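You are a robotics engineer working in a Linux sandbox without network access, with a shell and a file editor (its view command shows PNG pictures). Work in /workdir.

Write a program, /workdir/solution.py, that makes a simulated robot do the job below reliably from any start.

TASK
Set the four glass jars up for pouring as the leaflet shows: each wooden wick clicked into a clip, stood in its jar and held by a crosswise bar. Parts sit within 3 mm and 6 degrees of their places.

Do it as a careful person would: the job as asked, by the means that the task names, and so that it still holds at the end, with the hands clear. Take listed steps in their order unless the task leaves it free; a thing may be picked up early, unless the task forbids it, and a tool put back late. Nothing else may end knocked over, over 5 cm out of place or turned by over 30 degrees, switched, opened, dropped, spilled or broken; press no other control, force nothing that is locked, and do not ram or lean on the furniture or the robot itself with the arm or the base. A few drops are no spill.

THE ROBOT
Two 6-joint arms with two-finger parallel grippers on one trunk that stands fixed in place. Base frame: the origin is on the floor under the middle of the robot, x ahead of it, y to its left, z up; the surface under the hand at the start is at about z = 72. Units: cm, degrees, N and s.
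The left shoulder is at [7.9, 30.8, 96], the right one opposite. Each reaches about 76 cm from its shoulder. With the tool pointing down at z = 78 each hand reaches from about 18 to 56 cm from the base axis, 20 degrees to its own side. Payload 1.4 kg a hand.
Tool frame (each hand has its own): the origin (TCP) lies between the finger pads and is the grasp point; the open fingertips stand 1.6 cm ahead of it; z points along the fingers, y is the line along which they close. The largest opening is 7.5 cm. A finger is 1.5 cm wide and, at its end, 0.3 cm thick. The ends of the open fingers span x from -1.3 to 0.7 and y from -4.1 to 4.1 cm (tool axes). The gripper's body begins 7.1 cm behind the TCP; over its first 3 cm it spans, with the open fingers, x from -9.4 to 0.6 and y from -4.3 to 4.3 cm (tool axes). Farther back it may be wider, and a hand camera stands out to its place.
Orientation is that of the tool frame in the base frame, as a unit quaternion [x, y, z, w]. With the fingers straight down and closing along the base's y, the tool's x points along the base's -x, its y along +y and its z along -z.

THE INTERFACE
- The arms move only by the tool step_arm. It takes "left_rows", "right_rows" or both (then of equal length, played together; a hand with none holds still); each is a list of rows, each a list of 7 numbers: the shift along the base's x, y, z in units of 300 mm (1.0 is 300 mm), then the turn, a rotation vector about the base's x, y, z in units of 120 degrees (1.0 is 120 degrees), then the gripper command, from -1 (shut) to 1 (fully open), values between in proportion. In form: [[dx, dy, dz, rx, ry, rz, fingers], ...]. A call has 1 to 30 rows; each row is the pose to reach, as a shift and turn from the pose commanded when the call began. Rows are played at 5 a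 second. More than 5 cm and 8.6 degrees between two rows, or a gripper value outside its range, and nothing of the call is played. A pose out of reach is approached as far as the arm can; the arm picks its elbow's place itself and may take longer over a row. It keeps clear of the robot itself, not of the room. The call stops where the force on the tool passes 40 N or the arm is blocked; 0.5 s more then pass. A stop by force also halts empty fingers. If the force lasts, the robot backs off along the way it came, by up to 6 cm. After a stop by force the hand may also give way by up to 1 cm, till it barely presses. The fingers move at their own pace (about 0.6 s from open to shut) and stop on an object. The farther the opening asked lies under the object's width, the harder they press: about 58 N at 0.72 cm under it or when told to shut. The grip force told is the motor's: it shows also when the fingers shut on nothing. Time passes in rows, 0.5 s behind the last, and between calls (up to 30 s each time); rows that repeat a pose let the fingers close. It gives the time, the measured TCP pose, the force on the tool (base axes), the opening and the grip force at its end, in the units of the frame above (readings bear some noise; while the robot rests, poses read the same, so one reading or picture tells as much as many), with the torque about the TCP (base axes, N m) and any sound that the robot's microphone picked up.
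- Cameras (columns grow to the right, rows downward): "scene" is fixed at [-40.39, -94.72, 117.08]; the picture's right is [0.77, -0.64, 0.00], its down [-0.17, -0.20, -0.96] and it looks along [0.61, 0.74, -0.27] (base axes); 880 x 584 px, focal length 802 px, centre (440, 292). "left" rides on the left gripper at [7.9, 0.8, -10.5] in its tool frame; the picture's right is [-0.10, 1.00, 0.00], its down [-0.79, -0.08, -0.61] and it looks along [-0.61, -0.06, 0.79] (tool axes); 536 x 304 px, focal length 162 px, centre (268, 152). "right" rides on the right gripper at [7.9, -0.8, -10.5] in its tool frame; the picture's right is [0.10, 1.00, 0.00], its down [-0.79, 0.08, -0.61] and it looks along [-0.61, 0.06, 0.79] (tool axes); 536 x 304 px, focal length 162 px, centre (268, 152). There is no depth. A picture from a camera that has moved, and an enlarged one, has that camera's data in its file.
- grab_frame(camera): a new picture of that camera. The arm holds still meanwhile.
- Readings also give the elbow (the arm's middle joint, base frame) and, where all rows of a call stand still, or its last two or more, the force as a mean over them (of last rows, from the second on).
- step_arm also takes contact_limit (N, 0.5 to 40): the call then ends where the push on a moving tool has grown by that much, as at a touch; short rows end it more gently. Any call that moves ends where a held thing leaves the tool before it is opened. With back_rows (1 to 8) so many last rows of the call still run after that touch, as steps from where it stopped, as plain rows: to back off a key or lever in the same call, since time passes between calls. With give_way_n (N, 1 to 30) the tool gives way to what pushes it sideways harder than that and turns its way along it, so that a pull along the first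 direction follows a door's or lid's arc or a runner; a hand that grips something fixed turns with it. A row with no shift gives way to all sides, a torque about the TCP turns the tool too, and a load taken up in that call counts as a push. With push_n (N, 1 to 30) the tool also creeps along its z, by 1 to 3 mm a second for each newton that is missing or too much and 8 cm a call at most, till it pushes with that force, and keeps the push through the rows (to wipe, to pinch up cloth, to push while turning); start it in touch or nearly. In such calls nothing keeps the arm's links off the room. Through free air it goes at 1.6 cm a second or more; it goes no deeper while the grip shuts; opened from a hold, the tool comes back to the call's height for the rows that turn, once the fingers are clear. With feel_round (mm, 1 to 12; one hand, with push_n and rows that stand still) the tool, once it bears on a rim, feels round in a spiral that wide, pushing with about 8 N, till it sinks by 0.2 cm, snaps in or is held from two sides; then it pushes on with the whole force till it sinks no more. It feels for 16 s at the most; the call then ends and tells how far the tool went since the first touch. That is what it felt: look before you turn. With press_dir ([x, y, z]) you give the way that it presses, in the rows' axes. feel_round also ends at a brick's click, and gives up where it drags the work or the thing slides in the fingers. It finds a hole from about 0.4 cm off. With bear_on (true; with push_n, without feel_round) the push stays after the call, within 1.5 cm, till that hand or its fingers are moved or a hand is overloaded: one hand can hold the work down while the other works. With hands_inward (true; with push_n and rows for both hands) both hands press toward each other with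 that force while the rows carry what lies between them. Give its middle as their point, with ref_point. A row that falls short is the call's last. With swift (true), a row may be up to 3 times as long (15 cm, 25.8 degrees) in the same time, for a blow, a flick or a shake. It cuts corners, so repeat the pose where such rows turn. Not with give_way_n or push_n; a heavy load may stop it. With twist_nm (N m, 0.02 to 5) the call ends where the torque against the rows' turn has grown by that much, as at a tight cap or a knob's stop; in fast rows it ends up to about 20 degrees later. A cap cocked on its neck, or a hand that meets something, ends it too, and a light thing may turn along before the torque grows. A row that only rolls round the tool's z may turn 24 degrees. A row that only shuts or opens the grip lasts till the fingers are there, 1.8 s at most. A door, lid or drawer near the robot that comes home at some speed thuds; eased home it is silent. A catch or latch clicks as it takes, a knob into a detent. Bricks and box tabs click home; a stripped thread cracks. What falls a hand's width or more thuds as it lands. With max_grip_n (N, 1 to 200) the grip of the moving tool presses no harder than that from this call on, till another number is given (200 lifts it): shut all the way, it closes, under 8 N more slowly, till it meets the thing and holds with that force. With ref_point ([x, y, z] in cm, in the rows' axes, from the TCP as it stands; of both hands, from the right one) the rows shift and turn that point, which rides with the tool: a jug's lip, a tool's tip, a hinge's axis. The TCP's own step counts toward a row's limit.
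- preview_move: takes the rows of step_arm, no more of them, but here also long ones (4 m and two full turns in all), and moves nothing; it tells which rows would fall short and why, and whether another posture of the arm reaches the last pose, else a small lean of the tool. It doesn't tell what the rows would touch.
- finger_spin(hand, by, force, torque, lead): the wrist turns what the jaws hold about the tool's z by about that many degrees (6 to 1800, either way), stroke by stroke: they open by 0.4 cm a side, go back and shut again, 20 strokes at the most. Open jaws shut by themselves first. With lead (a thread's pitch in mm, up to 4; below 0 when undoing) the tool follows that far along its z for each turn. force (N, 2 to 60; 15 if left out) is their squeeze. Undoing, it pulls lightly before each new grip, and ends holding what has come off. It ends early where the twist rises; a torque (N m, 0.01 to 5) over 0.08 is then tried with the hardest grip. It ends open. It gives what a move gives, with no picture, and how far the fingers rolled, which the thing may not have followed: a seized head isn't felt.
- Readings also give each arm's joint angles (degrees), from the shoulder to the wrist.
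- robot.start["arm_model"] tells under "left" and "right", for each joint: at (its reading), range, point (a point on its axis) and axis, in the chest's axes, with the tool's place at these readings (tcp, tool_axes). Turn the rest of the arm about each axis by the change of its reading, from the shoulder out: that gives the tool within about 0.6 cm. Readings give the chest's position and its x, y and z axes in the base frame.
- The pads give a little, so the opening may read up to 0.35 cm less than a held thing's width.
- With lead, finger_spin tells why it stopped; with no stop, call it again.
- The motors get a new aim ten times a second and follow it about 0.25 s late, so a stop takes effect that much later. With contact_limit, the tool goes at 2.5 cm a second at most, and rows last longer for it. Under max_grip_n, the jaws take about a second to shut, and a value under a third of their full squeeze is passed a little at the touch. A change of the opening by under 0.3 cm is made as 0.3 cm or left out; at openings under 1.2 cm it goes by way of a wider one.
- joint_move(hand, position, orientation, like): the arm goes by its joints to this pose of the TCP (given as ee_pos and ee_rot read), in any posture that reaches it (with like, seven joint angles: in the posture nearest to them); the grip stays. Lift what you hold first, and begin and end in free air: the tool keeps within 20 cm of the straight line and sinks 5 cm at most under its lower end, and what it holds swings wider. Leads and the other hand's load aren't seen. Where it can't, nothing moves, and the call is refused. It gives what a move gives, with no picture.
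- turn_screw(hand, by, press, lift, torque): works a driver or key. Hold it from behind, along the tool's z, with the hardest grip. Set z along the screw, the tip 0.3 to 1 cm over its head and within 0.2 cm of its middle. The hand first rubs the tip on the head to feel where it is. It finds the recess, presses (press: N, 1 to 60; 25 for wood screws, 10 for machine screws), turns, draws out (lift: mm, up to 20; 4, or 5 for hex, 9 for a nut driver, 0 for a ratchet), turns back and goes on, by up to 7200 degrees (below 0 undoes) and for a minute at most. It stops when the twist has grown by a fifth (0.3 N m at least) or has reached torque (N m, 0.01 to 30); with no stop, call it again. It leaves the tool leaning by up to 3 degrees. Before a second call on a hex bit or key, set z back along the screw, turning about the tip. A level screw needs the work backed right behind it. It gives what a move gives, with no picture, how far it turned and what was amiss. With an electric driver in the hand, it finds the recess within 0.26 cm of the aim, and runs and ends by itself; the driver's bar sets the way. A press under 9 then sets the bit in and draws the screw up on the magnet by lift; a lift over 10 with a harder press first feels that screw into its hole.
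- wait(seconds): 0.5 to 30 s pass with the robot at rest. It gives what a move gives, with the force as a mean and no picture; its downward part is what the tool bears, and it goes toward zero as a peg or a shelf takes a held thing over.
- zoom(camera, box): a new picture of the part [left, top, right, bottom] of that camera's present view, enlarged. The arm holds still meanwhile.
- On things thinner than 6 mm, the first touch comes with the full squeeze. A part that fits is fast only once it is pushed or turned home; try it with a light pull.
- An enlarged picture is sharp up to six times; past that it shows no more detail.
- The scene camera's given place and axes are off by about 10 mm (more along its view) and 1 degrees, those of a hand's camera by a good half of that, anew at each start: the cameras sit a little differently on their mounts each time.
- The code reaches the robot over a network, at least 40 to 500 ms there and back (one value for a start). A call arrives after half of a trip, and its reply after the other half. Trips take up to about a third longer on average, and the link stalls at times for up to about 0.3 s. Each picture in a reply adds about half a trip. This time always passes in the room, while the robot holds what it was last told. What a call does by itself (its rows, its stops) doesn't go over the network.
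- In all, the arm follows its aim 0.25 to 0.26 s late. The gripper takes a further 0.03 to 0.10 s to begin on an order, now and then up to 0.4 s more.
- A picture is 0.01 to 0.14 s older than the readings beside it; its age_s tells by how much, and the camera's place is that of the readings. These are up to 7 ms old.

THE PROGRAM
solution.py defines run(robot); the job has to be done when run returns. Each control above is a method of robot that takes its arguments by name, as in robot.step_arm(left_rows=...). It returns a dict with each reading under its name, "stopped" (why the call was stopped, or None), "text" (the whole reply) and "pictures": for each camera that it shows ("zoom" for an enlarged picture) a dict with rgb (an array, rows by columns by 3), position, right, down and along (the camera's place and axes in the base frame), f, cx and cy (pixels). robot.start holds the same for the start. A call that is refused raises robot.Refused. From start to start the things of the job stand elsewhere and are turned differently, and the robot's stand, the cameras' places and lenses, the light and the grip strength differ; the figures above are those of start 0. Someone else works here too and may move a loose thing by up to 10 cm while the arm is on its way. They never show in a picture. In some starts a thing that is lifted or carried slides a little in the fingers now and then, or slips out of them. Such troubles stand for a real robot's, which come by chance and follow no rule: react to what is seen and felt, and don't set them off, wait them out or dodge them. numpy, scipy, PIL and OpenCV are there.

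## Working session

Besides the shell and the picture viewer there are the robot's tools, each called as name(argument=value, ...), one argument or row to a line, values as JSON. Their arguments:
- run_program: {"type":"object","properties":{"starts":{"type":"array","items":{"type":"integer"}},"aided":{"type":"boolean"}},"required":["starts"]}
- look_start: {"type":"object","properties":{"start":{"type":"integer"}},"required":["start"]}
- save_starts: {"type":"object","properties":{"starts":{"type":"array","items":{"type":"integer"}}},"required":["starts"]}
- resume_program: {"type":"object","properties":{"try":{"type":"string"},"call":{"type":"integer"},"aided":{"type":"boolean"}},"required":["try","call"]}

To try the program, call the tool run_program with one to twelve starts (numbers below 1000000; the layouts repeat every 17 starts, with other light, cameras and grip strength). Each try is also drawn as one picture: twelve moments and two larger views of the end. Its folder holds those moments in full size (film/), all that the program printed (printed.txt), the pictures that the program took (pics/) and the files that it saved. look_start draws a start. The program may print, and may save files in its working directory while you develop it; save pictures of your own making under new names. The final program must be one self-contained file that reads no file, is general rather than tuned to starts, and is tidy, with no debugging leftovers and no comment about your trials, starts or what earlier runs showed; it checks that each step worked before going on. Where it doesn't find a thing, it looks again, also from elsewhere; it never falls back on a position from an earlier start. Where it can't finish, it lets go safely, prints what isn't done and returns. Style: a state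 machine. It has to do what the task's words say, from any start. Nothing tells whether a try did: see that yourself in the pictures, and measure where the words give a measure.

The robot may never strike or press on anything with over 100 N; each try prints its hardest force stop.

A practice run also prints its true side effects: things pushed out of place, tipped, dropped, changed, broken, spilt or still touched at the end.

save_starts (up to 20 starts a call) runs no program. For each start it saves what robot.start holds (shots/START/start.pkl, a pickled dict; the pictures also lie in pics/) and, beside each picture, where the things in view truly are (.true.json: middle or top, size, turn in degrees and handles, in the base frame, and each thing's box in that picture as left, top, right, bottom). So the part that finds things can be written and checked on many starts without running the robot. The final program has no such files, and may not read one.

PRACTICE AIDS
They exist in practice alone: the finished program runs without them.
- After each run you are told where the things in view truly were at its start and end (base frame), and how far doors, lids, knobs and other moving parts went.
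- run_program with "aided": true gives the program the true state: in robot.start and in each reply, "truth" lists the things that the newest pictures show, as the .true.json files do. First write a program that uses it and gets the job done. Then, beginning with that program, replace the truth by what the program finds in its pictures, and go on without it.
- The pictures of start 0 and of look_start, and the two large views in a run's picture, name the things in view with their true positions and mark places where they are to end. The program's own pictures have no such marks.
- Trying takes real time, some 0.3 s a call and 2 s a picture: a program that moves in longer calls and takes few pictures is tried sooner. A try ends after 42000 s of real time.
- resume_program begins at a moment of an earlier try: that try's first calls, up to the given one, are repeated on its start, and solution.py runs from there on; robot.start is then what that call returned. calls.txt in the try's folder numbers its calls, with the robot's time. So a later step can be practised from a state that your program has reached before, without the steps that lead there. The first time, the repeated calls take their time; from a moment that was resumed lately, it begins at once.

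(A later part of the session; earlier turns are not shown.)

```bash
cd /workdir && cat src/job.py
```

```text
class Worker:
    """The moves and looks of which the steps are made, by the hand and for the thing that are now at work."""

    def __init__(self, robot):
        self.left, self.right = self.hands = Hand(robot, "left"), Hand(robot, "right")
        self.scene = Scene()
        self.sight, self.planner = Sight(self.scene), Planner(self.scene, self.hands)
        self.hand, self.thing, self.grasp = self.left, None, None
        self.clue = None    # a point near which something has gone missing

    def park(self, hand):
        side = np.sign(hand.shoulder[1])
        place = pose(tool_axes(30 * side), (27, 42 * side, TABLE + 26))
        if apart(hand.place, place) > 5:
            self.cross(hand, place, None)

    def travel(self, goal, opening=None):
        """Go to a pose once the other hand is out of the way."""
        self.park(self.right if self.hand is self.left else self.left)
        self.cross(self.hand, goal, opening)

    def cross(self, hand, goal, opening):
        """Go to a pose over whatever stands between, with room for the arm to sag on its way."""
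        start, points = hand.place, hand_points(max(hand.width, opening or 0))
        if hand.load:
            points = np.vstack([points, apply(hand.held, hull_points(hand.load.kind))])
        for height in min(start[2, 3], goal[2, 3]) + np.arange(0, 24, 1.5):
            ways = [raised(end, max(height - end[2, 3], 0)) for end in (start, goal)]
            step = gap(*ways)
            shares = np.linspace(0, 1, 4 + int(apart(*ways) / 1.5 + np.linalg.norm(step[3:]) / 0.15))[1:-1]
            cloud = np.vstack([apply(moved(ways[0], step * share), points) for share in shares])
            if self.scene.clearance(np.vstack([cloud, cloud - 1.4 * Z])) > 1 and cloud[:, 2].min() > TABLE + 3:
                break
        note('travel', hand.side, pz(goal @ pose(DOWN)), 'height', height, 'q', np.degrees(hand.solve(goal)[0]).round())  #D
        goals = [way for way, end in zip(ways, (start, goal)) if way[2, 3] > end[2, 3] + 0.3]
        hand.go(*goals, goal, speed=14 if hand.load else 24, opening=opening)

    def overlook(self, centre, distance=34.0, hands=None):
        """Bring a camera over a point: that of the hand with a load, or else the handiest."""
        options = []
        for hand in [self.hand] if self.hand.load else hands or self.hands:
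            for yaw in (0, hand.bearing(pose(None, centre))):
                for lean in (0, 10, 20, 30):
                    axes = tool_axes(yaw, lean)
                    place = pose(axes, centre - axes @ (distance * unit((-0.25, 0, 1)) + hand.mount[:3, 3]))
                    options.append((hand.strain(place) + lean / 15 + abs(yaw) / 60, hand, place))
        cost, hand, place = min(options, key=lambda option: option[0])
        if math.isinf(cost):
            raise Trouble("no hand can look there")
        self.hand = hand
        self.travel(place, None if hand.load else Arm.FULL)

    def anchor(self, base, half=0.0):
        if not self.sight.anchor(self.hand, base, half):
            raise Astray(base)

    def see(self, thing, half=0.4):
        if not self.sight.find(self.hand, thing, half):
            self.scene.things.remove(thing)
            self.lose(thing)
            raise Trouble(f"a {thing.kind.name} is not where it was")

    def lose(self, thing):
        thing.pocket, thing.done, self.clue = None, False, np.r_[thing.middle[:2], TABLE]
        self.scene.lost.append(thing)

    def holds(self):
        """Whether the load is still in the hand. The opening tells that of all but a wick."""
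        hand = self.hand
        return abs(hand.width - hand.grasp.width) < 0.5 and (self.sight.see_load(hand) or hand.grasp.width > 0.6)

    def see_load(self):
        if not self.holds():
            raise Trouble(f"the {self.thing.kind.name} is not seen in the hand")

    def foot(self):
        return self.hand.held[:3, 3]

    def steer(self, point, target, within, measure, landing=False, rounds=4):
        """Look and trim in turn, till a point of the tool is over the target."""
        for attempt in range(rounds + 1):
            measure()
            error = np.linalg.norm(self.hand.miss(point(), target(), landing))
            note('steer', error, self.hand.miss(point(), target(), landing))  #D
            if error < (within * (1 + 0.2 * attempt) if attempt < rounds else 2 * within + 0.25):
                return
            if attempt < rounds:
                self.hand.trim(point(), target(), 0.8 * within, landing)
        raise Trouble(f"the {self.hand.side} hand does not come to its place")

    def settle(self, seat, within, measure):
        """Land the load on its seat, and again till it stands close enough. False if it does not go down."""
        hand = self.hand
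        for attempt in range(5):
            self.steer(self.foot, lambda: seat[:3, 3], 0.7 * within, measure, True, 2)
            hand.land(self.foot(), seat[2, 3])
            measure()
            self.see_load()
            note('landed', deg(gap(seat, hand.carried)), hand.force)  #D
            if hand.carried[2, 3] > seat[2, 3] + 0.5:
                return False
            hand.ground(seat[2, 3])
            note('grounded', gap(seat, hand.carried)[:2])  #D
            if apart(seat, hand.carried) < within * (1 + 0.15 * attempt) or attempt == 4:
                return True
            hand.go(hand.bringing(raised(seat, 0.45)), speed=3, free=False)

    def plug(self, seat, lip, measure):
        """Lower the load onto a seat that guides it from the height of its lip on. False if it does not go down."""
        hand = self.hand
        self.steer(self.foot, lambda: apply(seat, (lip - 0.1) * Z), 0.07, measure, True)
        hand.land(self.foot(), seat[2, 3] + lip - 0.4, 1.0)
        note('entered', deg(gap(seat, hand.carried)))  #D
        hand.go(hand.bringing(raised(seat, -0.25)), speed=2.5, free=False)
        measure()
        self.see_load()
        note('seated', deg(gap(seat, hand.carried)), hand.force)  #D
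        return hand.carried[2, 3] < seat[2, 3] + 0.4

    def take(self):
        """Shut the fingers on the thing, which then lies square between them."""
        hand, thing = self.hand, self.thing
        note('grasp error', deg(gap(thing.place @ self.grasp.tool, hand.place)))  #D
        hand.grasp, hand.held = self.grasp, inverse(hand.place) @ thing.place
        hand.grip(0, 6, max_grip_n=thing.kind.force)
        if abs(hand.width - self.grasp.width) > 0.5:
            raise Trouble(f"the fingers did not shut on the {thing.kind.name}")
        hand.held, hand.load, thing.pocket = hand.squared(), thing, None
        self.scene.things.remove(thing)

    def let_go(self):
        hand, thing, grasp = self.hand, self.thing, self.hand.grasp
        hand.relax()
        hand.grip(min(grasp.opening, max(grasp.width + 1.2, 2.4)), 5)
        thing.place, hand.load = hand.carried, None
        self.scene.things.append(thing)
        if grasp.release is not None:
            thing.place = thing.place @ inverse(grasp.release)
            hand.go(hand.place @ shift(0, 0, -3), speed=5, free=False)
        hand.go(raised(hand.place, thing.kind.hover), speed=7)

    def over_clip(self, clip, height):
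        """The pose of the tool that holds the wick upright over a clip's plate."""
        return self.hand.bringing(raised(upright(*clip.place[:3, 3], heading(clip.place)), Clip.BASE + height))

    def thread(self, clip, within):
        """Lower the wick into a clip's slit. True if it rests there close enough to the middle."""
        hand = self.hand

        def offset():
            return apply(inverse(clip.place), hand.carried[:3, 3])

        def along_slit():
            across, aim = clip.place[:2, 1], apply(clip.place, 0.35 * Z)
            return aim + np.r_[across * (across @ hand.miss(self.foot(), aim, True)), 0]

        self.steer(self.foot, lambda: clip.place[:3, 3], 0.12, lambda: self.see(clip))
        hand.go(self.over_clip(clip, 0.85), speed=3, free=False)
        self.see(clip, 1.0)
        note('funnel', offset())  #D
        if abs(offset()[1]) > 0.2:
            return False
        self.steer(self.foot, along_slit, 0.09, lambda: self.see(clip, 1.0), True, 1)
        hand.land(self.foot(), clip.place[2, 3] + Clip.REST)
        self.see(clip, 1.0)
        note('slit', offset())  #D
        if offset()[2] > 0.6:
            return False
        hand.ground(clip.place[2, 3] + Clip.REST)
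        along = self.sight.wick_in(clip)
        note('slit grounded', offset(), 'seen', along)  #D
        if along is not None:
            hand.correct(clip.place[:3, 0] * (along - offset()[0]))
        return abs(offset()[0]) < within and abs(offset()[1]) < 0.15

    def press(self):
        """Push the held wick down ever harder, till it snaps."""
        hand, q = self.hand, self.hand.q
        for force in (8, 12, 16, 20, 24, 28):
            hand.bear(q, self.foot(), [force - 2, force, force])
            if "snap" in hand.heard:
                break
        note('pressed', force, hand.heard, hand.force, np.degrees(hand.q - q))  #D
        hand.bear(q, self.foot(), [0.6 * force, 0.3 * force, 0])
        hand.relax()

    def recast(self, kind):
        """The held wick has gained a clip, or has left it behind."""
        hand, scene, foot = self.hand, self.scene, self.hand.carried
        if kind is WICK:
            scene.enter(CLIP, upright(*foot[:2, 3], scene.floor(CLIP, foot[:3, 3]), heading(foot)))
        else:
            scene.things = [thing for thing in scene.things if thing.kind is not CLIP or apart(thing.place, foot) > 1.2]
        self.thing.kind, self.thing.tried = kind, []
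        grasp = min(kind.grasps, key=lambda grasp: np.linalg.norm(gap(grasp.tool, hand.grasp.tool)))
        hand.grasp, hand.held = grasp, hand.held @ shift(0, 0, Clip.BASE if kind is WICK else -Clip.BASE)

    def check(self, thing):
        """See whether a thing at a pocket stands as it should, and note that."""
        seat = self.scene.seat(thing.kind, thing.pocket)
        seen = self.sight.find(self.hand, thing, 0.6, 0.46)
        askew = 0 if thing.kind is JAR else wrap(heading(thing.place) - heading(seat), 180)
        level = abs(thing.place[2, 3] - seat[2, 3]) < 0.45 and tilt(thing.place) < 4
        thing.done = seen and level and apart(seat, thing.place) < 0.24 and abs(askew) < 4
        note('RESULT', thing.kind.name, thing.pocket, gap(seat, thing.place)[:3], tilt(thing.place), askew, thing.done)  #D
        return thing.done

    def amiss(self, things, place):
        """Those things at a pocket that fail the check from two points beside a pose, where a wick's face shows."""
        along = self.scene.jig.place[:3, 0]
        along = along * np.sign(along @ (self.hand.shoulder - place[:3, 3]))
        for distance in (5.5, 8):
            if things:
                self.travel(pose(None, distance * along + 1.5 * Z) @ place)
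                self.anchor(self.scene.jig, 2.5)
                things = [thing for thing in things if not self.check(thing)]
        return things


class Job(Worker):
    """The state machine. Each state is a method that gives the next state."""
    STEPS = [(JAR, pocket) for pocket in (3, 2, 1, 0)] + [(kind, pocket) for kind in (STALK, BAR) for pocket in range(4)]
    PATIENCE = 16   # so many rounds are given to one step

    def __init__(self, robot):
        super().__init__(robot)
        self.refused = robot.Refused
        self.kind, self.pocket = self.STEPS[0]
        self.target, self.trouble, self.reviewed = None, None, False
        self.rounds, self.searches = Counter(), Counter()
        self.posts = {}     # for each pocket, the hand that last worked there and its pose over the jig

    def run(self):
        state = self.explore
        while state:
            note('==', state.__name__, DBG.clock)  #D
            try:
                state = state()
            except (Trouble, self.refused) as trouble:
                note('TROUBLE', str(trouble))  #D
                print(trouble)
                self.trouble, state = trouble, self.recover

    @property
    def step(self):
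        return self.kind, self.pocket

    def explore(self):
        """Calibrate the cameras; find the jig with the left one and the mat with the right one."""
        scene, places = self.scene, []
        for hand, y, kind, guess in ((self.left, 30, JIG, upright(45, 18, TABLE, -90)),
                                     (self.right, -17, KIT, upright(50, -15, TABLE, 0))):
            calibrated, place = False, None
            for ahead, aside in ((0, 0), (5, -7), (-4, 6), (7, 5), (-4, -8)):
                hand.go(pose(tool_axes(), (33 + ahead, y + aside, TABLE + 28)), speed=24, opening=Arm.FULL)
                calibrated = calibrated or hand.calibrate()
                place = self.sight.discover(hand, kind, guess, (18, 22)) if calibrated else None
                if place is not None:
                    break
            else:
                print(f"the {kind.name} is not found")
                return self.finish
            places.append(place)
        scene.jig, scene.kit = Thing(JIG, places[0]), Thing(KIT, places[1])
        scene.things += [Thing(WICK, place) for place in scene.homes(WICK)]
        centre = apply(scene.kit.place, Kit.MIDDLE)
        self.overlook(centre, hands=[self.right])
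        self.anchor(scene.kit, 3)
        self.sight.tie(self.right, self.left)
        self.sight.scan(self.right, centre, (BAR, CLIP))
        return self.choose

    def choose(self):
        """Take the leaflet's next step that is not done yet, and the easiest thing for it."""
        scene = self.scene
        hopeless = [pocket for (_, pocket), rounds in self.rounds.items() if rounds > self.PATIENCE]
        todo = [step for step in self.STEPS if not scene.seated(*step) and step[1] not in hopeless]
        if not todo:
            return self.finish if self.reviewed else self.review
        self.kind, self.pocket = todo[0]
        self.rounds[self.step] += 1
        if self.kind is JAR and not self.searches[self.step]:
            return self.search
        wrong = [thing for thing in scene.things if thing.pocket == self.pocket and not thing.done]
        wanted = [scene.loose(kind) for kind in ((STALK, WICK, CLIP) if self.kind is STALK else (self.kind,))]
        for things in [[max(wrong, key=lambda thing: thing.kind.seat)]] if wrong else wanted:
            cost, hand, self.thing, self.grasp = self.planner.fetching(things, self.pocket)
            if hand:
                self.hand = hand
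                note('chosen', self.pocket, hand.side, self.thing.kind.name, cost, pz(self.thing.place), 'lean', tilt(self.grasp.tool @ pose(DOWN)))  #D
                return self.pull if scene.racked(self.thing) else self.fetch
        return self.search

    def search(self):
        """Look for things near a clue, or else where such things lie, each time from elsewhere."""
        scene, count = self.scene, self.searches[self.step]
        self.searches[self.step] += 1
        mat, jig = apply(scene.kit.place, Kit.MIDDLE), scene.jig.place[:3, 3] - 4 * X
        tray = apply(scene.jig.place, (-8, 0, 0)) + 22 * Y
        centres = [tray, tray, jig] if self.kind is JAR else [mat, (mat + jig) / 2, jig]
        centre = centres[count % 3] if self.clue is None else self.clue
        centre, self.clue = centre + turn(Z, 140 * count) @ X * min(count, 4), None
        self.overlook(centre, 36 - 3 * (count % 4))
        self.anchor(scene.base_near(centre), 3)
        loads = [self.hand.load.kind] if self.hand.load else []
        kinds = [JAR] if self.kind is JAR else [kind for kind in (STALK, WICK) if scene.missing(kind) > len(loads)]
        for kind in kinds + [BAR] * (self.kind is BAR):
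            self.sight.visit_homes(self.hand, centre, kind)
        self.sight.scan(self.hand, centre, kinds + [BAR, CLIP] * (self.kind is not JAR))
        return self.resume

    def resume(self):
        if self.clue is not None:
            return self.search
        return self.deliver if self.hand.load else self.choose

    def fetch(self):
        """Take a thing that stands free."""
        hand, thing, kind, scene = self.hand, self.thing, self.thing.kind, self.scene
        planned = thing.place
        self.travel(thing.hover(self.grasp), self.grasp.opening)
        on_tray = kind is JAR and scene.beside_jig(thing.middle) > 3
        if not on_tray:
            self.sight.anchor(hand, scene.base_near(thing.middle), 2.5)
        self.see(thing, 2.5)
        if on_tray and tilt(thing.place) < 5:
            thing.place = hand.level(thing.place, TABLE + TRAY)
            scene.stands.append(thing.place)
        if np.linalg.norm(gap(planned, thing.place) / np.repeat([2.2, 0.35], 3)) > 1:
            self.clue = np.r_[thing.middle[:2], TABLE]
            return self.resume
        if np.linalg.norm(gap(hand.place, thing.hover(self.grasp)) / np.repeat([0.4, 0.04], 3)) > 1:
            hand.go(thing.hover(self.grasp), speed=10)
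            self.see(thing, 0.8)
        hand.go(thing.place @ self.grasp.tool)
        self.steer(lambda: Z / 2, lambda: apply(thing.place @ self.grasp.tool, Z / 2), 0.15 if kind is STALK else 0.2,
                   lambda: self.see(thing))
        self.take()
        hand.go(raised(hand.place, kind.lift), speed=5)
        return self.deliver

    def pull(self):
        """Draw a wick out of the rack, square to its slot."""
        hand, wick, kit = self.hand, self.thing, self.scene.kit
        goal, point = wick.place @ self.grasp.tool, apply(inverse(self.grasp.tool), 2 * Z)
        self.travel(raised(goal, WICK.hover), self.grasp.opening)
        self.anchor(kit, 2.5)
        hand.go(raised(goal, WICK.hover - 0.6), speed=8)
        self.anchor(kit)
        hand.go(goal)
        self.anchor(kit)
        if np.linalg.norm(gap(hand.place, goal)[3:]) > math.radians(1.0):
            hand.go(goal)
        self.steer(lambda: point, lambda: apply(wick.place, 2 * Z), 0.1, lambda: self.anchor(kit))
        self.take()
        gripped = hand.q
        hand.go(raised(hand.place, 4.5), speed=4, free=False)
        if not self.sight.anchor(hand, kit) or hand.carried[2, 3] < wick.place[2, 3] + 2.8:
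            hand.follow(np.linspace(hand.q, gripped, 9)[1:], free=False)
            hand.grip(self.grasp.opening)
            hand.load = None
            self.scene.things.append(wick)
            raise Trouble("the wick did not come out of the rack")
        return self.deliver

    def deliver(self):
        """See what is held and send it on: a wick to a clip, the rest to the pocket or to a spot for the other hand."""
        hand, thing, planner = self.hand, self.thing, self.planner
        if thing.kind in (WICK, STALK):
            self.sight.see_load(hand)
            kind = STALK if self.sight.clip_on(hand) > (0.42 if thing.kind is STALK else 0.6) else WICK
            if kind is not thing.kind:
                self.recast(kind)
        self.see_load()
        patient = self.rounds[self.step] <= self.PATIENCE
        if thing.kind is WICK:
            return self.click if patient else self.abandon
        direct, self.target = math.inf, None
        ready = thing.kind is self.kind and (thing.kind is not BAR or self.scene.seated(STALK, self.pocket))
        if patient and ready and len(thing.tried) % 3 < 2:
            direct, self.target = planner.seating(hand, thing, hand.hold, self.pocket)
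        note('seating', direct)  #D
        if direct < Planner.RELAY + 0.5:
            return self.install
        relay, spot = planner.relaying(hand, thing, hand.hold, self.pocket)
        note('relaying', relay)  #D
        if direct < relay + Planner.RELAY:
            return self.install
        if spot is None:
            raise Trouble(f"there is no place for the {thing.kind.name}")
        self.target = spot
        return self.set_down

    def click(self):
        """Push the wick into a clip till it snaps."""
        hand, scene = self.hand, self.scene
        cost, place, clip = self.planner.clicking(hand, self.thing, hand.hold, scene.ready_clips() or scene.loose(CLIP))
        if math.isinf(cost):
            self.rounds[self.step] += 1
            return self.search
        clip.place = place
        self.travel(self.over_clip(clip, 3.4))
        self.sight.anchor(hand, scene.base_near(clip.middle), 2.5)
        self.see(clip, 2.5)
        if tilt(clip.place) > 10:
            raise Trouble("the clip does not lie flat")
        self.see_load()
        hand.heard, presses = "", 0
        for attempt in range(7):
            hand.go(self.over_clip(clip, 1.9), speed=5)
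            if "snap" in hand.heard or presses == 2:
                break
            if self.thread(clip, 0.08 + 0.02 * attempt):
                presses += 1
                self.press()
        if "snap" not in hand.heard:
            clip.tried.append(hand.grasp)
            raise Trouble("the wick did not click")
        self.recast(STALK)
        hand.go(self.over_clip(clip, 3), speed=5)
        return self.deliver

    def set_down(self):
        """Stand the load on a free spot. A spot at which this fails is not used again."""
        hand, thing, scene = self.hand, self.thing, self.scene
        base = scene.base_near(self.target[:3, 3])
        scene.blocked.append(self.target)
        self.travel(hand.bringing(raised(self.target, thing.kind.lift)))
        self.sight.anchor(hand, base, 2.5)
        self.see_load()
        hand.go(hand.bringing(raised(self.target, 0.5)))
        if not self.settle(self.target, 0.7, lambda: self.sight.anchor(hand, base)):
            raise Trouble(f"the {thing.kind.name} does not come down on the table")
        self.let_go()
        self.see(thing, 1.2 if hand.grasp.release is None else 3.0)
        scene.blocked.pop()
        thing.tried = []
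        return self.choose

    def install(self):
        """Put the load in its place at the pocket."""
        hand, thing, kind, jig, seat = self.hand, self.thing, self.thing.kind, self.scene.jig, self.target

        def over(height):
            return hand.bringing(raised(seat, height))

        def measure():
            self.anchor(jig)

        stalk = self.scene.at_pocket(STALK, self.pocket)
        if kind is BAR and self.amiss([stalk], over(kind.approach)):
            raise Trouble("the wick does not stand ready for its bar")
        self.travel(over(kind.approach))
        self.anchor(jig, 2.5)
        self.see_load()
        hand.go(over(kind.entry + 0.6))
        if kind is JAR:
            down = self.plug(seat, kind.entry, measure)
        elif kind is STALK:
            self.steer(self.foot, lambda: seat[:3, 3], 0.4, measure)
            hand.go(over(0.6))
            down = self.settle(seat, 0.11, measure)
        else:
            self.steer(self.foot, lambda: apply(stalk.place, Stalk.HEIGHT * Z), 0.13, measure)
            hand.go(over(1.0), speed=3, free=False)
            down = self.plug(seat, Bar.SLAB, measure)
        if not down:
            raise Trouble(f"the {kind.name} does not go down to its place")
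        thing.pocket = self.pocket
        self.let_go()
        return self.inspect

    def inspect(self):
        """See that the thing sits at its place, and that a bar holds its wick."""
        hand, thing, scene = self.hand, self.thing, self.scene
        if thing.kind is JAR:
            self.anchor(scene.jig)
            amiss = not self.check(thing)
        else:
            self.posts[self.pocket] = hand, inverse(scene.jig.place) @ hand.place
            amiss = self.amiss(scene.inserts(self.pocket), hand.place)
        if amiss:
            thing.done = False
            raise Trouble(f"the {thing.kind.name} does not sit right")
        return self.choose

    def review(self):
        """Look the whole work over once more; what is amiss is done again."""
        scene = self.scene
        self.reviewed = True
        for pocket, (self.hand, post) in sorted(self.posts.items()):
            if scene.seated(BAR, pocket) and self.amiss(scene.inserts(pocket), scene.jig.place @ post):
                scene.at_pocket(BAR, pocket).done = self.reviewed = False
        return self.choose

    def recover(self):
        """After trouble: see what the hand still holds, and get it clear."""
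        hand, trouble = self.hand, self.trouble
        self.rounds[self.step] += 1
        if self.rounds[self.step] > self.PATIENCE + 8 or self.scene.jig is None:
            return self.finish
        if self.thing:
            self.thing.tried.append(self.grasp)
        hand.relax()
        if hand.load and not isinstance(trouble, Slip):
            hand.go(raised(hand.place, 4), speed=4, free=False)
            if self.holds():
                if self.rounds[self.step] > self.PATIENCE + 4:
                    return self.abandon
                return self.relocate if isinstance(trouble, Astray) else self.resume
        if hand.load:
            hand.load.place = hand.carried
            self.lose(hand.load)
            hand.load = None
        hand.grip(min(max(hand.opening, hand.width + 1.2, 2.4), Arm.FULL))
        hand.go(raised(hand.place, max(TABLE + 15 - hand.place[2, 3], 1)), speed=7)
        return self.relocate if isinstance(trouble, Astray) else self.resume

    def relocate(self):
        """Look for the jig or the mat from farther off; it may have been moved."""
        base, count = self.trouble.base, self.rounds[self.step]
        centre = apply(base.place, Kit.MIDDLE if base.kind is KIT else (0, 0, 0))
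        self.overlook(centre + turn(Z, 140 * count) @ X * 4)
        if not self.sight.anchor(self.hand, base, 3):
            place = self.sight.discover(self.hand, base.kind, base.place, (12, 12))
            if place is None:
                raise Astray(base)
            self.scene.move_base(base, place)
        return self.resume

    def abandon(self):
        """Lower the load onto what lies under it and let go."""
        hand, foot = self.hand, self.hand.carried[:3, 3]
        hand.go(raised(hand.place, self.scene.floor(self.thing.kind, foot) - foot[2]), speed=4, free=False)
        self.let_go()
        return self.choose

    def finish(self):
        """Get the hands clear and tell what is not done."""
        for hand in self.hands if self.scene.jig else ():
            with suppress(Trouble, self.refused):
                self.park(hand)
        undone = [f"{kind.name} at pocket {pocket + 1}" for kind, pocket in self.STEPS if not self.scene.seated(kind, pocket)]
        print("not done: " + ", ".join(undone) if undone else "all four jars are set up")


def run(robot):
    robot = Spy(robot)  #D
    Job(robot).run()
```

```bash
cd /workdir && cat src/sight.py
```

```text
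class Sight:
    """Finds the things with the hands' cameras and keeps the scene and the hands' poses true."""
    GOOD = 0.52
    THREADED = Threaded()

    def __init__(self, scene):
        self.scene, self.latest = scene, None

    def look(self, hand, points=None, margin=1.0, hide=()):
        """A picture without the hand's load."""
        load = [apply(hand.carried, hand.load.kind.shape.corners)] if hand.load else []
        self.latest = hand.look(points, margin, load + list(hide))
        return self.latest

    def shape_of(self, kind, place):
        """What shows of a thing at this pose."""
        scene = self.scene
        if kind is JIG:
            return Jig([thing.pocket for thing in scene.things if thing.kind is JAR and thing.pocket is not None])
        if kind is JAR and distances(apply(place, Z), scene.jig.place, JIG.bulk) == 0:
            return Jig.JAR
        if kind is STALK and any(thing.kind is BAR and apart(thing.place, place) < 1 for thing in scene.things):
            return self.THREADED
        return kind.shape

    def discover(self, hand, kind, guess, half):
        """Search widely for the jig or the mat. Gives its pose, or None."""
        view, shape = self.look(hand), self.shape_of(kind, guess)
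        yaws = range(-48, 49, 4) if kind is JIG else range(-24, 25, 4)
        fits = candidates(view, shape, guess, (3, 3, 1.5, 4, 4, 5), half, yaws, 14, 0.7)
        for fit in fits if kind is KIT else ():
            grid = np.mgrid[Kit.NEAR + 1:-2:1.0, 1 - Kit.SIDE:Kit.SIDE:1.0, MAT:1].reshape(3, -1).T
            pixels = view.project(apply(fit.place, grid))
            tones = sample(view.tone, pixels[view.shows(pixels)])
            fit.score *= min(1.0, 0.35 + np.sum(tones[:, 2] > tones[:, 0]) / max(len(tones), 100))
        fit = best(fits)
        show('discover', view, (shape, fit.place))  #D
        note('discover', kind.name, fit.score, fit.count, pz(fit.place), np.sort([f.score for f in fits])[-4:])  #D
        return hand.level(fit.place, TABLE) if fit.score > 0.58 and tilt(fit.place) < 9 else None

    def anchor(self, hand, base, half=0.0):
        """Mend the hand's pose by the jig or the mat. False if too little of it is seen."""
        bars = [thing.corners for thing in self.scene.things if thing.kind is BAR and thing.pocket is not None]
        view, shape = self.look(hand, base.corners, 1.5, bars), self.shape_of(base.kind, base.place)
        fit = locate(view, shape, base.place, base.kind.spread, half, (-4, 0, 4))
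        if fit.score < 0.62:
            fit = best([fit] + candidates(view, shape, base.place, base.kind.spread, 3.5, (-6, -3, 0, 3, 6), 8, 0.4))
        place = base.place @ inverse(fit.place) @ hand.place
        show('anchor', view, (shape, fit.place))  #D
        note('anchor', hand.side, base.kind.name, fit.score, fit.count, deg(gap(hand.place, place)), 'fix', deg(np.r_[hand.offset, hand.twist]))  #D
        if fit.score < self.GOOD or np.linalg.norm(gap(hand.place, place) / np.repeat([5, 0.16], 3)) > 1:
            return False
        hand.mend(place)
        return True

    def tie(self, hand, other):
        """The hand knows the mat and the other hand the jig: make the two agree by a picture of the jig."""
        scene, view = self.scene, self.look(hand)
        fit = locate(view, JIG.shape, scene.jig.place, JIG.spread, 3.5, (-6, -3, 0, 3, 6))
        show('tie', view, (JIG.shape, fit.place)); note('tie', fit.score, deg(gap(scene.jig.place, fit.place)))  #D
        if fit.score > 0.6:
            place = upright(*fit.place[:2, 3], TABLE, heading(fit.place))
            between = moved(place, gap(place, scene.jig.place) / 2)
            for who, base, change in ((other, scene.jig, between @ inverse(scene.jig.place)),
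                                      (hand, scene.kit, between @ inverse(place))):
                who.mend(change @ who.place)
                scene.move_base(base, change @ base.place)

    def rest(self, view, kind, fit):
        """Try whether a thing that fits badly lies in another way: flat, leaning or on its side."""
        thing, least = Thing(kind, fit.place), max(fit.score + 0.06, 0.6)
        flat = upright(0, 0, max(self.scene.floor(kind, thing.middle) - MAT / 2, TABLE + MAT / 2), heading(fit.place))
        rests = [] if thing.fallen and kind is not BAR else [np.eye(4)] * (tilt(fit.place) > 4) + kind.slants
        rests += kind.falls if thing.fallen or kind is BAR else []
        for rest in rests if fit.score < 0.7 else ():
            for yaw in (0, 180):
                guess = Thing(kind, flat @ pose(turn(Z, yaw)) @ rest)
                place = shift(*(thing.middle - guess.middle)[:2], 0) @ guess.place
                other = best(candidates(view, kind.shape, place, kind.spread, 1.1 + kind.bulk[3] / 10, (-8, 0, 8), 2))
                if other.score > least:
                    fit, least = other, other.score
        return fit

    def flatten(self, view, kind, shape, fit):
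        """A small thing's tilt and distance show poorly: have it stand flat if that fits as well."""
        height = self.scene.floor(kind, fit.place[:3, 3])
        if kind is JAR or tilt(fit.place) > (18 if kind is BAR else 8) or abs(fit.place[2, 3] - height) > 0.6:
            return fit
        flat = upright(*fit.place[:2, 3], height, heading(fit.place))
        level = track([view], shape, flat, (1, 1, 0.02, 0.5, 0.5, 5), (4, 2, 2), fit.place)
        note('  flatten', fit.score, level.score, pz(fit.place), pz(level.place))  #D
        return level if level.score > fit.score - 0.05 else fit

    def find(self, hand, thing, half=0.4, least=GOOD):
        """See a thing again, within half of where it was. False if it is not there."""
        kind, view = thing.kind, self.look(hand, thing.corners, 0.5 + half)
        shape = self.shape_of(kind, thing.place)
        fit = locate(view, shape, thing.place, kind.spread, half, (0,) if kind is JAR else (-5, 0, 5))
        fit = self.flatten(view, kind, shape, self.rest(view, kind, fit) if half > 1 else fit)
        show('find ' + kind.name, view, (shape, fit.place))  #D
        note('find', kind.name, fit.score, fit.count, deg(gap(thing.place, fit.place)), 'at', pz(fit.place))  #D
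        if fit.score > least:
            thing.place = fit.place
        return fit.score > least

    def see_load(self, hand):
        """See how the load sits in the fingers, in which it may have slid. False if it is not seen there."""
        kind, square = hand.load.kind, hand.squared()
        corners, edge_on = apply(hand.carried, kind.shape.corners), kind in (WICK, STALK)
        view, shape = hand.look(np.vstack([corners, corners - Z]), 1.0), self.shape_of(kind, hand.carried)
        spread = (0.15, 0.1, 0.15, 0.7, 1.0, 0.7) if edge_on else (0.4, 0.15, 0.4, 1.5, 3, 1.5)
        fit = track([view], shape, hand.place @ square, spread, (10, 6, 3, 2), hand.carried, hand.place)
        if fit.score < 0.62:
            slides = [shift(x, 0, z) for x in (-0.5, 0.5) for z in (-0.5, 0, 0.5, 1)]
            slides += [pose(turn(Y, angle)) for angle in (-12, -8, -4, 4, 8, 12)]
            guesses = [raised(hand.place @ square, -drop) for drop in (-0.5, 0.5, 1, 1.5, 2, 2.5)]
            guesses += [] if edge_on else [hand.place @ slide @ square for slide in slides]
            other = best([track([view], shape, guess, spread, (10, 6, 3, 2), None, hand.place) for guess in guesses])
            fit = other if other.score > fit.score + 0.05 else fit
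        show('load', view, (shape, fit.place))  #D
        note('load', kind.name, fit.score, fit.count, deg(gap(hand.carried, fit.place)), 'in hand', deg(gap(inverse(hand.grasp.tool), inverse(hand.place) @ fit.place)), 'width', hand.width)  #D
        if fit.score > 0.45:
            hand.held = inverse(hand.place) @ fit.place
        return fit.score > 0.45

    def wick_in(self, clip):
        """How far the wick in a clip's slit lies off its middle, by where the wood ends. None if that is not seen."""
        view, xs = self.latest, np.arange(0.2, 1.05, 0.01)
        side = np.sign(apply(inverse(clip.place), view.eye[:3, 3])[0])
        grid = np.stack(np.broadcast_arrays(side * xs[:, None], np.linspace(-0.04, 0.04, 5), Clip.REST), -1)
        tones = sample(view.soft(0.8), view.project(apply(clip.place, grid))).mean(1)
        drops = np.convolve(tones[:, 0] - tones[:, 2], np.sign(np.arange(-5, 6)) / -5, "valid")
        return side * (xs[5 + drops.argmax()] - 0.63) if drops.max() > 0.12 else None

    def clip_on(self, hand):
        """How well a clip is seen on the foot of the held wick."""
        view = hand.look(apply(hand.carried, CLIP.shape.corners), 1.0)
        fit = best([track([view], CLIP.shape, hand.carried @ shift(x, 0, z), (0.2, 0.2, 0.2, 2, 2, 2), (8, 4, 2))
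                    for x in (-0.25, 0, 0.25) for z in (-0.3, 0, 0.2)])
        show('clip on', view, (CLIP.shape, fit.place)); note('clip on', hand.load.kind.name, fit.score, deg(gap(hand.carried, fit.place)))  #D
        return fit.score

    def survey(self, hand, centre):
        """(picture, middle, half size) for each quarter of the table round a point, and for the whole."""
        parts = [(centre + (x, y, 0), (7, 10)) for x in (-6, 6) for y in (-9, 9)] + [(centre, (14, 20))]
        shots = [(self.look(hand, middle + rectangle(-x, x, -y, y, 0), 2.8), middle, (x, y))
                 for middle, (x, y) in parts]
        for shot in shots:  #D
            show('survey', shot[0])  #D
        note('survey centre', centre)  #D
        return shots

    def spot(self, shots, kind, rest):
        """Fits of things of one kind that lie in one way; rest is their pose on the ground."""
        rough, fits, views, shape = [], [], [shot[0] for shot in shots], kind.shape
        yaws = range(0, 360 if tilt(rest) > 45 else 1 if kind is JAR else 180, kind.step)
        for view, middle, half in shots:
            guess = upright(*middle[:2], TABLE + MAT / 2, 0) @ rest
            cell = 1.2 * max(shape.cell, 1.2 / float(view.scale(apply(guess, shape.middle))))
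            rough += sweep(view, shape, guess, half, yaws, cell, 8)
        for start in sorted(rough, key=lambda fit: -fit.score)[:24]:
            middle, corners = apply(start.place, shape.middle), apply(start.place, shape.corners)
            if any(np.linalg.norm(middle - apply(f.place, shape.middle)) < 2 and f.score > 0.68 for f in fits):
                continue
            view = max(views, key=lambda v: v.shows(v.project(corners)).mean() + v.f / 1e4)
            fit = track([view], shape, start.place, kind.spread, (7, 4, 2))
            fit = polish(view, shape, fit, start.place, kind.spread)
            if fit.score > 0.4:
                fits.append(self.flatten(view, kind, shape, self.rest(view, kind, fit)))
        return sorted((fit for fit in fits if fit.score > 0.56), key=lambda fit: -fit.score)

    def scan(self, hand, centre, kinds):
        """Enter all things of these kinds that lie round a point."""
        scene, shots = self.scene, self.survey(hand, centre)
        for kind in kinds:
            seen = []
            for rest in [np.eye(4), *kind.falls]:
                for fit in self.spot(shots, kind, rest):
                    middle = Thing(kind, fit.place).middle
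                    if len(seen) < 4 and all(distances(middle, thing.place, kind.bulk) > 0.5 for thing in seen):
                        seen += filter(None, [scene.enter(kind, fit.place)])
                        note('scan', kind.name, fit.score, pz(fit.place))  #D
                if scene.missing(kind) <= 0:
                    break
            unseen = sorted(set(scene.loose(kind)) - set(seen), key=lambda t: np.linalg.norm(t.middle - centre))
            for thing in unseen[:max(-scene.missing(kind), 0)]:
                scene.things.remove(thing)
            show('scan', shots[4][0], *[(kind.shape, t.place) for t in seen])  #D

    def visit_homes(self, hand, centre, kind):
        """Look for a missing thing in the rack or at the pockets near a point."""
        for place in self.scene.homes(kind):
            thing = Thing(kind, place)
            if self.scene.missing(kind) > 0 and apart(place, pose(None, centre)) < 14:
                if self.find(hand, thing, 1.2, 0.62):
                    self.scene.enter(kind, thing.place)
```

```bash
cd /workdir && cat src/geo.py src/arm.py src/hand.py
```

```text
import math
from collections import Counter
from contextlib import suppress
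from dataclasses import dataclass, field, replace

import cv2
import numpy as np
from scipy import linalg, ndimage
from scipy.spatial import ConvexHull
from scipy.spatial.transform import Rotation

X, Y, Z = np.eye(3)


def unit(v):
    v = np.asarray(v, float)
    return v / max(np.linalg.norm(v), 1e-12)


def rot(vector):
    """Rotation matrix of a rotation vector (radians)."""
    return cv2.Rodrigues(np.asarray(vector, float))[0]


def rot_vector(matrix):
    return Rotation.from_matrix(matrix).as_rotvec()


def turn(axis, degrees):
    return rot(np.asarray(axis, float) * math.radians(degrees))


def pose(rotation=None, place=(0, 0, 0)):
    result = np.eye(4)
    if rotation is not None:
        result[:3, :3] = rotation
    result[:3, 3] = place
    return result


def shift(x, y, z):
    return pose(None, (x, y, z))


def inverse(t):
    return pose(t[:3, :3].T, -t[:3, :3].T @ t[:3, 3])


def apply(t, points):
    return np.asarray(points, float) @ t[:3, :3].T + t[:3, 3]


def gap(a, b):
    """Shift (cm) and turn (radians) from pose a to pose b, in the outer axes."""
    return np.r_[b[:3, 3] - a[:3, 3], rot_vector(b[:3, :3] @ a[:3, :3].T)]


def moved(t, step):
    return pose(rot(step[3:]) @ t[:3, :3], t[:3, 3] + step[:3])


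def raised(t, height):
    return shift(0, 0, height) @ t


def tilt(t):
    """How far a pose's z axis leans from the vertical, in degrees."""
    return math.degrees(math.acos(np.clip(t[2, 2], -1, 1)))


def upright(x, y, z, yaw):
    return pose(turn(Z, yaw), (x, y, z))


def apart(a, b):
    """The level distance between two poses."""
    return float(np.linalg.norm(a[:2, 3] - b[:2, 3]))


def heading(t):
    return math.degrees(math.atan2(t[1, 0], t[0, 0]))


def wrap(angle, period=360.0):
    return (angle + period / 2) % period - period / 2


DOWN = np.diag([-1.0, 1.0, -1.0])


def tool_axes(yaw=0.0, lean=0.0):
    """Fingers down, leaning outward by lean about their closing line, then turned by yaw."""
    return turn(Z, yaw) @ turn(Y, -lean) @ DOWN


class Chain:
    """Kinematics of one arm, in the base frame; angles in radians."""
    USED = [0, 1, 3, 4, 5, 6]
    REST = np.radians([0, 45, 80, 50, 90, 0])

    def __init__(self, start, side):
        model = start["arm_model"][side]
        chest = pose(np.array(start["chest axes"], float).T, start["chest position"])
        self.home = np.radians(model["at"])[self.USED]
        self.limits = np.radians(model["range"])[self.USED]
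        self.points = apply(chest, np.array(model["point"])[self.USED])
        self.axes = np.array([unit(chest[:3, :3] @ model["axis"][i]) for i in self.USED])
        axes = Rotation.from_matrix(np.array(model["tool_axes"]).T).as_matrix()
        self.tool = chest @ pose(axes, model["tcp"])
        self.tool[:3, :3] = Rotation.from_matrix(self.tool[:3, :3]).as_matrix()

    def state(self, q):
        """Tool pose, Jacobian and the joints' places at the angles q."""
        r, p = np.eye(3), np.zeros(3)
        axes, points = np.empty((6, 3)), np.empty((6, 3))
        for i in range(6):
            axes[i], points[i] = r @ self.axes[i], r @ self.points[i] + p
            r = r @ rot(self.axes[i] * (q[i] - self.home[i]))
            p = points[i] - r @ self.points[i]
        tool = pose(r, p) @ self.tool
        return tool, np.vstack([np.cross(axes, tool[:3, 3] - points).T, axes.T]), points

    def forward(self, q):
        return self.state(q)[0]

    def solve(self, goal, q):
        """Joint angles near q for the goal pose, and what is left over (cm)."""
        q = np.array(q, float)
        weight = np.array([1, 1, 1, 20, 20, 20.0])
        for _ in range(40):
            tool, jacobian, _ = self.state(q)
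            error = gap(tool, goal) * weight
            left = np.linalg.norm(error)
            if left < 1e-4:
                break
            j = jacobian * weight[:, None]
            step = np.linalg.solve(j.T @ j + np.eye(6) * min(left, 4.0), j.T @ error)
            step *= min(1.0, 0.4 / max(np.abs(step).max(), 1e-9))
            q = np.clip(q + step, self.limits[:, 0], self.limits[:, 1])
            if np.abs(step).max() < 1e-5:
                break
        return q, left


class Trouble(Exception):
    """A step did not come out as it should."""


class Slip(Trouble):
    """The held thing has left the fingers."""


class Astray(Trouble):
    """The jig or the mat is not seen where it was."""

    def __init__(self, base):
        super().__init__(f"the {base.kind.name} is not seen where it was")
        self.base = base


class Arm:
    """One arm. Its soft joints stick, so every move is led by the joints' friction."""
    LEADS = np.radians([[0.38, 0.8, 0.8, 0.5, 0.8, 0.75], [-0.36, -1.9, -0.75, -0.95, -0.7, -0.76]])
    STIFFNESS = np.array([80.0, 80.0, 80.0, 40.0, 10.0, 10.0])
    LEAST = np.radians([0.03, 0.05, 0.05, 0.05, 0.05, 0.1])
    BACK = math.radians(0.6)
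    ROW = np.repeat([30, math.radians(120)], 3)
    FULL = 7.5

    def __init__(self, robot, side):
        self.robot, self.side = robot, side
        self.chain = Chain(robot.start, side)
        self.leads, self.wrist_lead = self.LEADS.copy(), math.radians(-1.1)
        self.offset, self.twist = np.zeros(3), np.zeros(3)
        self.read(robot.start)
        self.aim_q, self.adrift = self.q.copy(), False
        self.opening, self.heard = self.FULL, ""

    def read(self, reply):
        side = self.side
        seen = pose(Rotation.from_quat(reply[side + "_ee_rot"]).as_matrix(), reply[side + "_ee_pos"])
        q = np.radians(reply[side + "_joint angles"])[Chain.USED]
        tool, jacobian, _ = self.chain.state(q)
        weight = np.array([1 / 0.012] * 3 + [1 / 0.0008] * 3)
        a = np.vstack([jacobian * weight[:, None], np.eye(6) / 0.0006])
        self.q = q + np.linalg.lstsq(a, np.r_[gap(tool, seen) * weight, np.zeros(6)], rcond=None)[0]
        self.width = reply[side + "_width"]
        self.force = np.array(reply[side + "_contact_force"], float)  #D

    def fix(self, q):
        """How far the true pose of the tool lies from the one that the angles q tell."""
        return np.r_[self.offset, self.chain.state(q)[1][3:, 3:] @ self.twist]

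    def place_at(self, q):
        return moved(self.chain.forward(q), self.fix(q))

    @property
    def place(self):
        return self.place_at(self.q)

    def mend(self, place):
        """The tool is now known to stand at this pose."""
        tool, jacobian, _ = self.chain.state(self.q)
        step = gap(tool, place)
        self.offset, self.twist = step[:3], np.linalg.solve(jacobian[3:, 3:], step[3:])

    def solve(self, goal, q=None):
        if q is None:
            q = self.chain.solve(goal, Chain.REST)[0]
        return self.chain.solve(moved(goal, -self.fix(q)), q)

    def halve(self, first, last):
        """Joint angles from first to last, in steps that are short enough for a row."""
        step = gap(self.chain.forward(first), self.chain.forward(last))
        if np.linalg.norm(step[:3]) < 4.7 and np.linalg.norm(step[3:]) < 0.14:
            return [last]
        return self.halve(first, (first + last) / 2) + self.halve((first + last) / 2, last)

    def rejoin(self):
        """After a move that fell short the robot's aim is not known: name one where the arm stands."""
        self.aim_q = self.q + self.lead(0)
        aim, like = self.chain.forward(self.aim_q), np.zeros(7)
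        like[Chain.USED] = np.degrees(self.q)
        with suppress(self.robot.Refused):
            self.read(self.robot.joint_move(hand=self.side, position=aim[:3, 3].tolist(), like=like.tolist(),
                                            orientation=Rotation.from_matrix(aim[:3, :3]).as_quat().tolist()))
            self.adrift = False

    def play(self, aims, opening=None, **options):
        """Play a list of joint aims, one a row."""
        if self.adrift:
            self.rejoin()
        self.opening = self.opening if opening is None else opening
        grip = np.clip(2 * self.opening / self.FULL - 1, -1, 1)
        steps = [q for ends in zip([self.aim_q] + aims, aims) for q in self.halve(*ends)]
        for first in range(0, len(steps), 30):
            origin, batch = self.chain.forward(self.aim_q), steps[first:first + 30]
            rows = [[*gap(origin, self.chain.forward(q)) / self.ROW, grip] for q in batch]
            reply = self.robot.step_arm(**{self.side + "_rows": np.array(rows).tolist()}, **options)
            self.read(reply)
            self.heard += str(reply.get("heard") or "")
            self.aim_q = self.q.copy() if reply["stopped"] else batch[-1]
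            if reply["stopped"]:
                trouble = Slip if "left the tool" in reply["stopped"] else Trouble
                raise trouble(f"the {self.side} arm {reply['stopped']}")
            if "out of reach" in reply["text"]:
                self.adrift = True
                raise Trouble(f"the {self.side} arm fell short of its aim")

    def line(self, goals, speed):
        """Joint angles, one set a row, along straight lines through the goals."""
        path, first = [], self.q
        for goal in goals:
            last = self.solve(goal, self.solve(goal)[0])[0]
            start = self.place_at(first)
            way = goal[:3, 3] - start[:3, 3]
            length = max(np.linalg.norm(way), np.abs(last - first).max() * 22)
            count = max(2, math.ceil(length / speed * 6.5))
            for s in np.arange(1, count + 1) / count:
                s = 0.5 * s + 0.5 * s * s * (3 - 2 * s)
                q = first + (last - first) * s
                path.append(self.solve(pose(self.place_at(q)[:3, :3], start[:3, 3] + way * s), q)[0])
            first = last
        return path

    def lead(self, push):
        """How far the aims must lie off the joints to move them that way; 0 leaves a joint slack."""
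        return self.leads.mean(0) + push * (self.leads[0] - self.leads[1]) / 2

    def learn(self, push, miss):
        for row, way in zip(self.leads, (1, -1)):
            row -= np.clip(miss, -0.008, 0.008) * np.where(push == way, 0.45, 0.1 * np.abs(push))
        self.leads = np.clip(self.leads, self.LEADS - 0.025, self.LEADS + 0.025)

    def follow(self, path, opening=None, free=True):
        """Lead the sticking joints along a path and leave them slack at its end; learn from free moves."""
        path = np.array([self.q] + list(path))
        push, aims, mark = np.zeros(6), [], path[0].copy()
        for i in range(1, len(path)):
            ahead = path[min(i + 1, len(path) - 1)] - mark
            going = np.abs(ahead) > self.LEAST
            push = np.where(going, np.sign(ahead), push)
            mark = np.where(going, path[i], mark)
            if i == 1:
                aims.append(path[0] + self.lead(0.8 * push))
            aims.append(path[i] + self.lead(push))
        self.play(aims + [aims[-1], path[-1] + self.lead(0)], opening)
        note('  miss', np.degrees(self.q - path[-1]), push, gap(self.place_at(path[-1]), self.place)[:3], self.force)  #D
        if free:
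            self.learn(push, self.q - path[-1])

    def go(self, *goals, speed=6.0, **options):
        self.follow(self.line(goals, speed), **options)

    def motions(self, point):
        """How a point that rides with the tool moves with each joint."""
        tool, jacobian, _ = self.chain.state(self.q)
        return jacobian[:3] + np.cross(jacobian[3:].T, tool[:3, :3] @ point).T

    def miss(self, point, target, landing):
        """How far a point of the tool lies beside the target: now, or once the shoulder has lowered it."""
        way = apply(self.place, point) - target
        arc = self.motions(point)[:, 1]
        return (way - arc * way[2] / arc[2] * landing)[:2]

    def trim(self, point, target, within, landing):
        """Bring a point of the tool over the target by the base joint and the wrist, which move finest.

        The wrist jumps as it breaks loose, so it always backs off first and comes in from the same side.
        """
        base, wrist = np.eye(6)[[0, 3]]
        extra = 0.0
        for _ in range(4):
            motions, error = self.motions(point), self.miss(point, target, landing)
            if np.linalg.norm(error) < within:
                return
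            flat = (motions[:2] - np.outer(motions[:2, 1], motions[2]) / motions[2, 1] * landing)[:, [0, 3]]
            steps = -np.linalg.solve(flat, error)
            swing, bend = steps * (np.abs(steps) * np.linalg.norm(flat, axis=0) > 0.6 * within)
            start, goal, way = self.q, self.q + swing * base + bend * wrist, np.sign(swing) * base
            extra *= extra * swing > 0
            back = start + self.lead(0.8 * way)
            if bend and bend > -self.BACK:
                back += wrist * (bend + self.BACK + self.lead(1.5)[3] - self.lead(0)[3])
            aim = goal + self.lead(way) + extra * base + bool(bend) * wrist * (self.wrist_lead - self.lead(0))
            self.play([back, back, aim, aim, goal + self.lead(0)])
            self.wrist_lead -= bool(bend) * 0.5 * np.clip(self.q[3] - goal[3], -0.007, 0.007)
            extra += np.sign(swing) * math.radians(0.08) * (abs(self.q[0] - start[0]) < 0.3 * abs(swing))
            note('  trim', error, np.degrees([swing, bend]), np.degrees(self.q - start), np.degrees(self.wrist_lead))  #D

    def land(self, point, height, force=2.0):
        """Lower a point of the tool to a height by the shoulder alone, and on with a light force."""
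        sink, shoulder = -self.motions(point)[2, 1], np.eye(6)[1]
        angle = max(apply(self.place, point)[2] - height, 0.0) / sink + sink / 100 / self.STIFFNESS[1] * force
        aims = [self.q + self.lead(shoulder) + shoulder * part for part in np.linspace(0, angle, 3 + int(angle / 0.006))]
        self.play(aims + aims[-1:])

    def bear(self, q, point, forces):
        """Press a point of the tool down, with one force a row. Only the shoulder is led; the rest stick."""
        each = -self.motions(point)[2] / 100 / self.STIFFNESS
        self.play([q + each * force + self.lead(np.eye(6)[1]) for force in forces])

    def relax(self):
        self.play([self.q + self.lead(0)] * 2)

    def grip(self, opening, rows=4, **options):
        self.play([self.aim_q] * rows, opening, **options)


class Hand(Arm):
    """An arm with its camera, and the thing that it holds (load) by a grasp, at a pose in the tool frame (held)."""
    WRIST = (-4.3, 0.0, -24.0)

    def __init__(self, robot, side):
        super().__init__(robot, side)
        self.wide = View(robot.start["pictures"][side])
        self.mount = inverse(self.place) @ self.wide.eye
        self.shoulder = np.r_[self.chain.points[0, :2], self.chain.points[1, 2]]
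        self.load, self.grasp, self.held = None, None, None

    def look(self, points=None, margin=1.0, hide=()):
        """A picture, enlarged so that it just holds the points, without the gripper and the bodies to hide."""
        eye = self.place @ self.mount
        if points is None:
            picture = self.robot.grab_frame(camera=self.side)["pictures"][self.side]
        else:
            self.wide.eye, size = eye, self.wide.size
            pixels = self.wide.project(points).reshape(-1, 2)
            pad = margin * float(self.wide.scale(np.reshape(points, (-1, 3)).mean(0)))
            low, high = np.clip(pixels.min(0) - pad, 0, size), np.clip(pixels.max(0) + pad, 0, size)
            half = size / 2 * np.clip(np.max((high - low) / size), 1 / 6, 1)
            middle = np.clip((low + high) / 2, half, size - half)
            box = np.r_[middle - half, middle + half].tolist()
            picture = self.robot.zoom(camera=self.side, box=box)["pictures"]["zoom"]
        view = View(picture, eye)
        if hide is not None:
            for corners in [apply(self.place, block) for block in gripper_blocks(self.width)] + list(hide):
                view.hide(corners)
        return view

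    def calibrate(self):
        """Find how the camera sits on the hand from the outlines of the open fingers."""
        pivot = pose(None, self.mount[:3, 3])
        shape, spread = Fingers(self.width, pivot[:3, 3]), (0.7,) * 6
        views = [self.look(apply(self.place @ pivot, shape.points), 1.0, None)]
        views += [self.look(apply(self.place, (-0.5, side * self.width / 2, 0.0)), 3.2, None) for side in (-1, 1)]
        for view in views:
            view.eye = self.mount
        fits = [track(views[:1], shape, pivot, spread, (12,), shift(x, y, 0) @ pivot)
                for x in np.arange(-1, 1.1, 0.5) for y in np.arange(-1.5, 1.6, 0.5)]
        fits = sorted(fits, key=lambda fit: -fit.score)[:4]
        fit = best([track(views[:1], shape, pivot, spread, (8, 4, 2), fit.place) for fit in fits])
        fit = track(views, shape, pivot, spread, (4, 2, 2), fit.place)
        note('calibrate', self.side, fit.score, deg(gap(pivot, fit.place)))  #D
        if fit.score > 0.5:
            self.mount = pivot @ inverse(fit.place) @ self.mount
        return fit.score > 0.5

    def level(self, seen, height):
        """A thing seen at this pose stands upright at this height: mend the hand's pose. Gives the thing's."""
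        before = self.place
        after = pose(rot(np.cross(seen[:3, 2], Z)) @ before[:3, :3], before[:3, 3])
        thing = after @ inverse(before) @ seen
        self.mend(raised(after, height - thing[2, 3]))
        return upright(*thing[:2, 3], height, heading(thing))

    def squared(self):
        """The held pose without what flat pads rule out: it can only slide and turn in their plane."""
        square = inverse(self.grasp.tool)
        return moved(square, gap(square, self.held) * (1, 0, 1, 0, 1, 0))

    def correct(self, way):
        """The load lies so far from where it was thought to lie."""
        self.held = inverse(self.place) @ pose(None, way) @ self.carried

    def ground(self, height):
        """The load rests at this height, so it lies that much nearer or farther along the line of sight."""
        foot, eye = self.carried[:3, 3], (self.place @ self.mount)[:3, 3]
        self.correct((eye - foot) * (height - foot[2]) / (eye[2] - foot[2]))

    @property
    def carried(self):
        """The pose of the load."""
        return self.place @ self.held

    @property
    def hold(self):
        """The grasp as it has come out."""
        return replace(self.grasp, tool=inverse(self.held))

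    def bringing(self, place):
        """The pose of the tool that puts the load at this pose."""
        return place @ inverse(self.held)

    def bearing(self, place):
        return math.degrees(math.atan2(*(place[:2, 3] - self.shoulder[:2])[::-1]))

    def aside(self, place):
        """How far a pose of the tool is turned from the way that the arm points."""
        return abs(wrap(heading(place) + 180 - self.bearing(place)))

    def stretch(self, place):
        """How far the wrist lies from the shoulder at a pose of the tool."""
        return float(np.linalg.norm(apply(place, self.WRIST) - self.shoulder))

    def strain(self, place):
        """How awkward a pose of the tool is for the arm; infinite if it is out of reach."""
        if self.stretch(place) > 54:
            return math.inf
        q, left = self.chain.solve(place, Chain.REST)
        room = np.degrees(np.minimum(q - self.chain.limits[:, 0], self.chain.limits[:, 1] - q))
        if left > 0.05 or room.min() < 5 or room[2] < 28:
            return math.inf
        return float(np.sum((np.maximum(np.array([25, 25, 64, 25, 25, 25]) - room, 0) / 18) ** 2))
```

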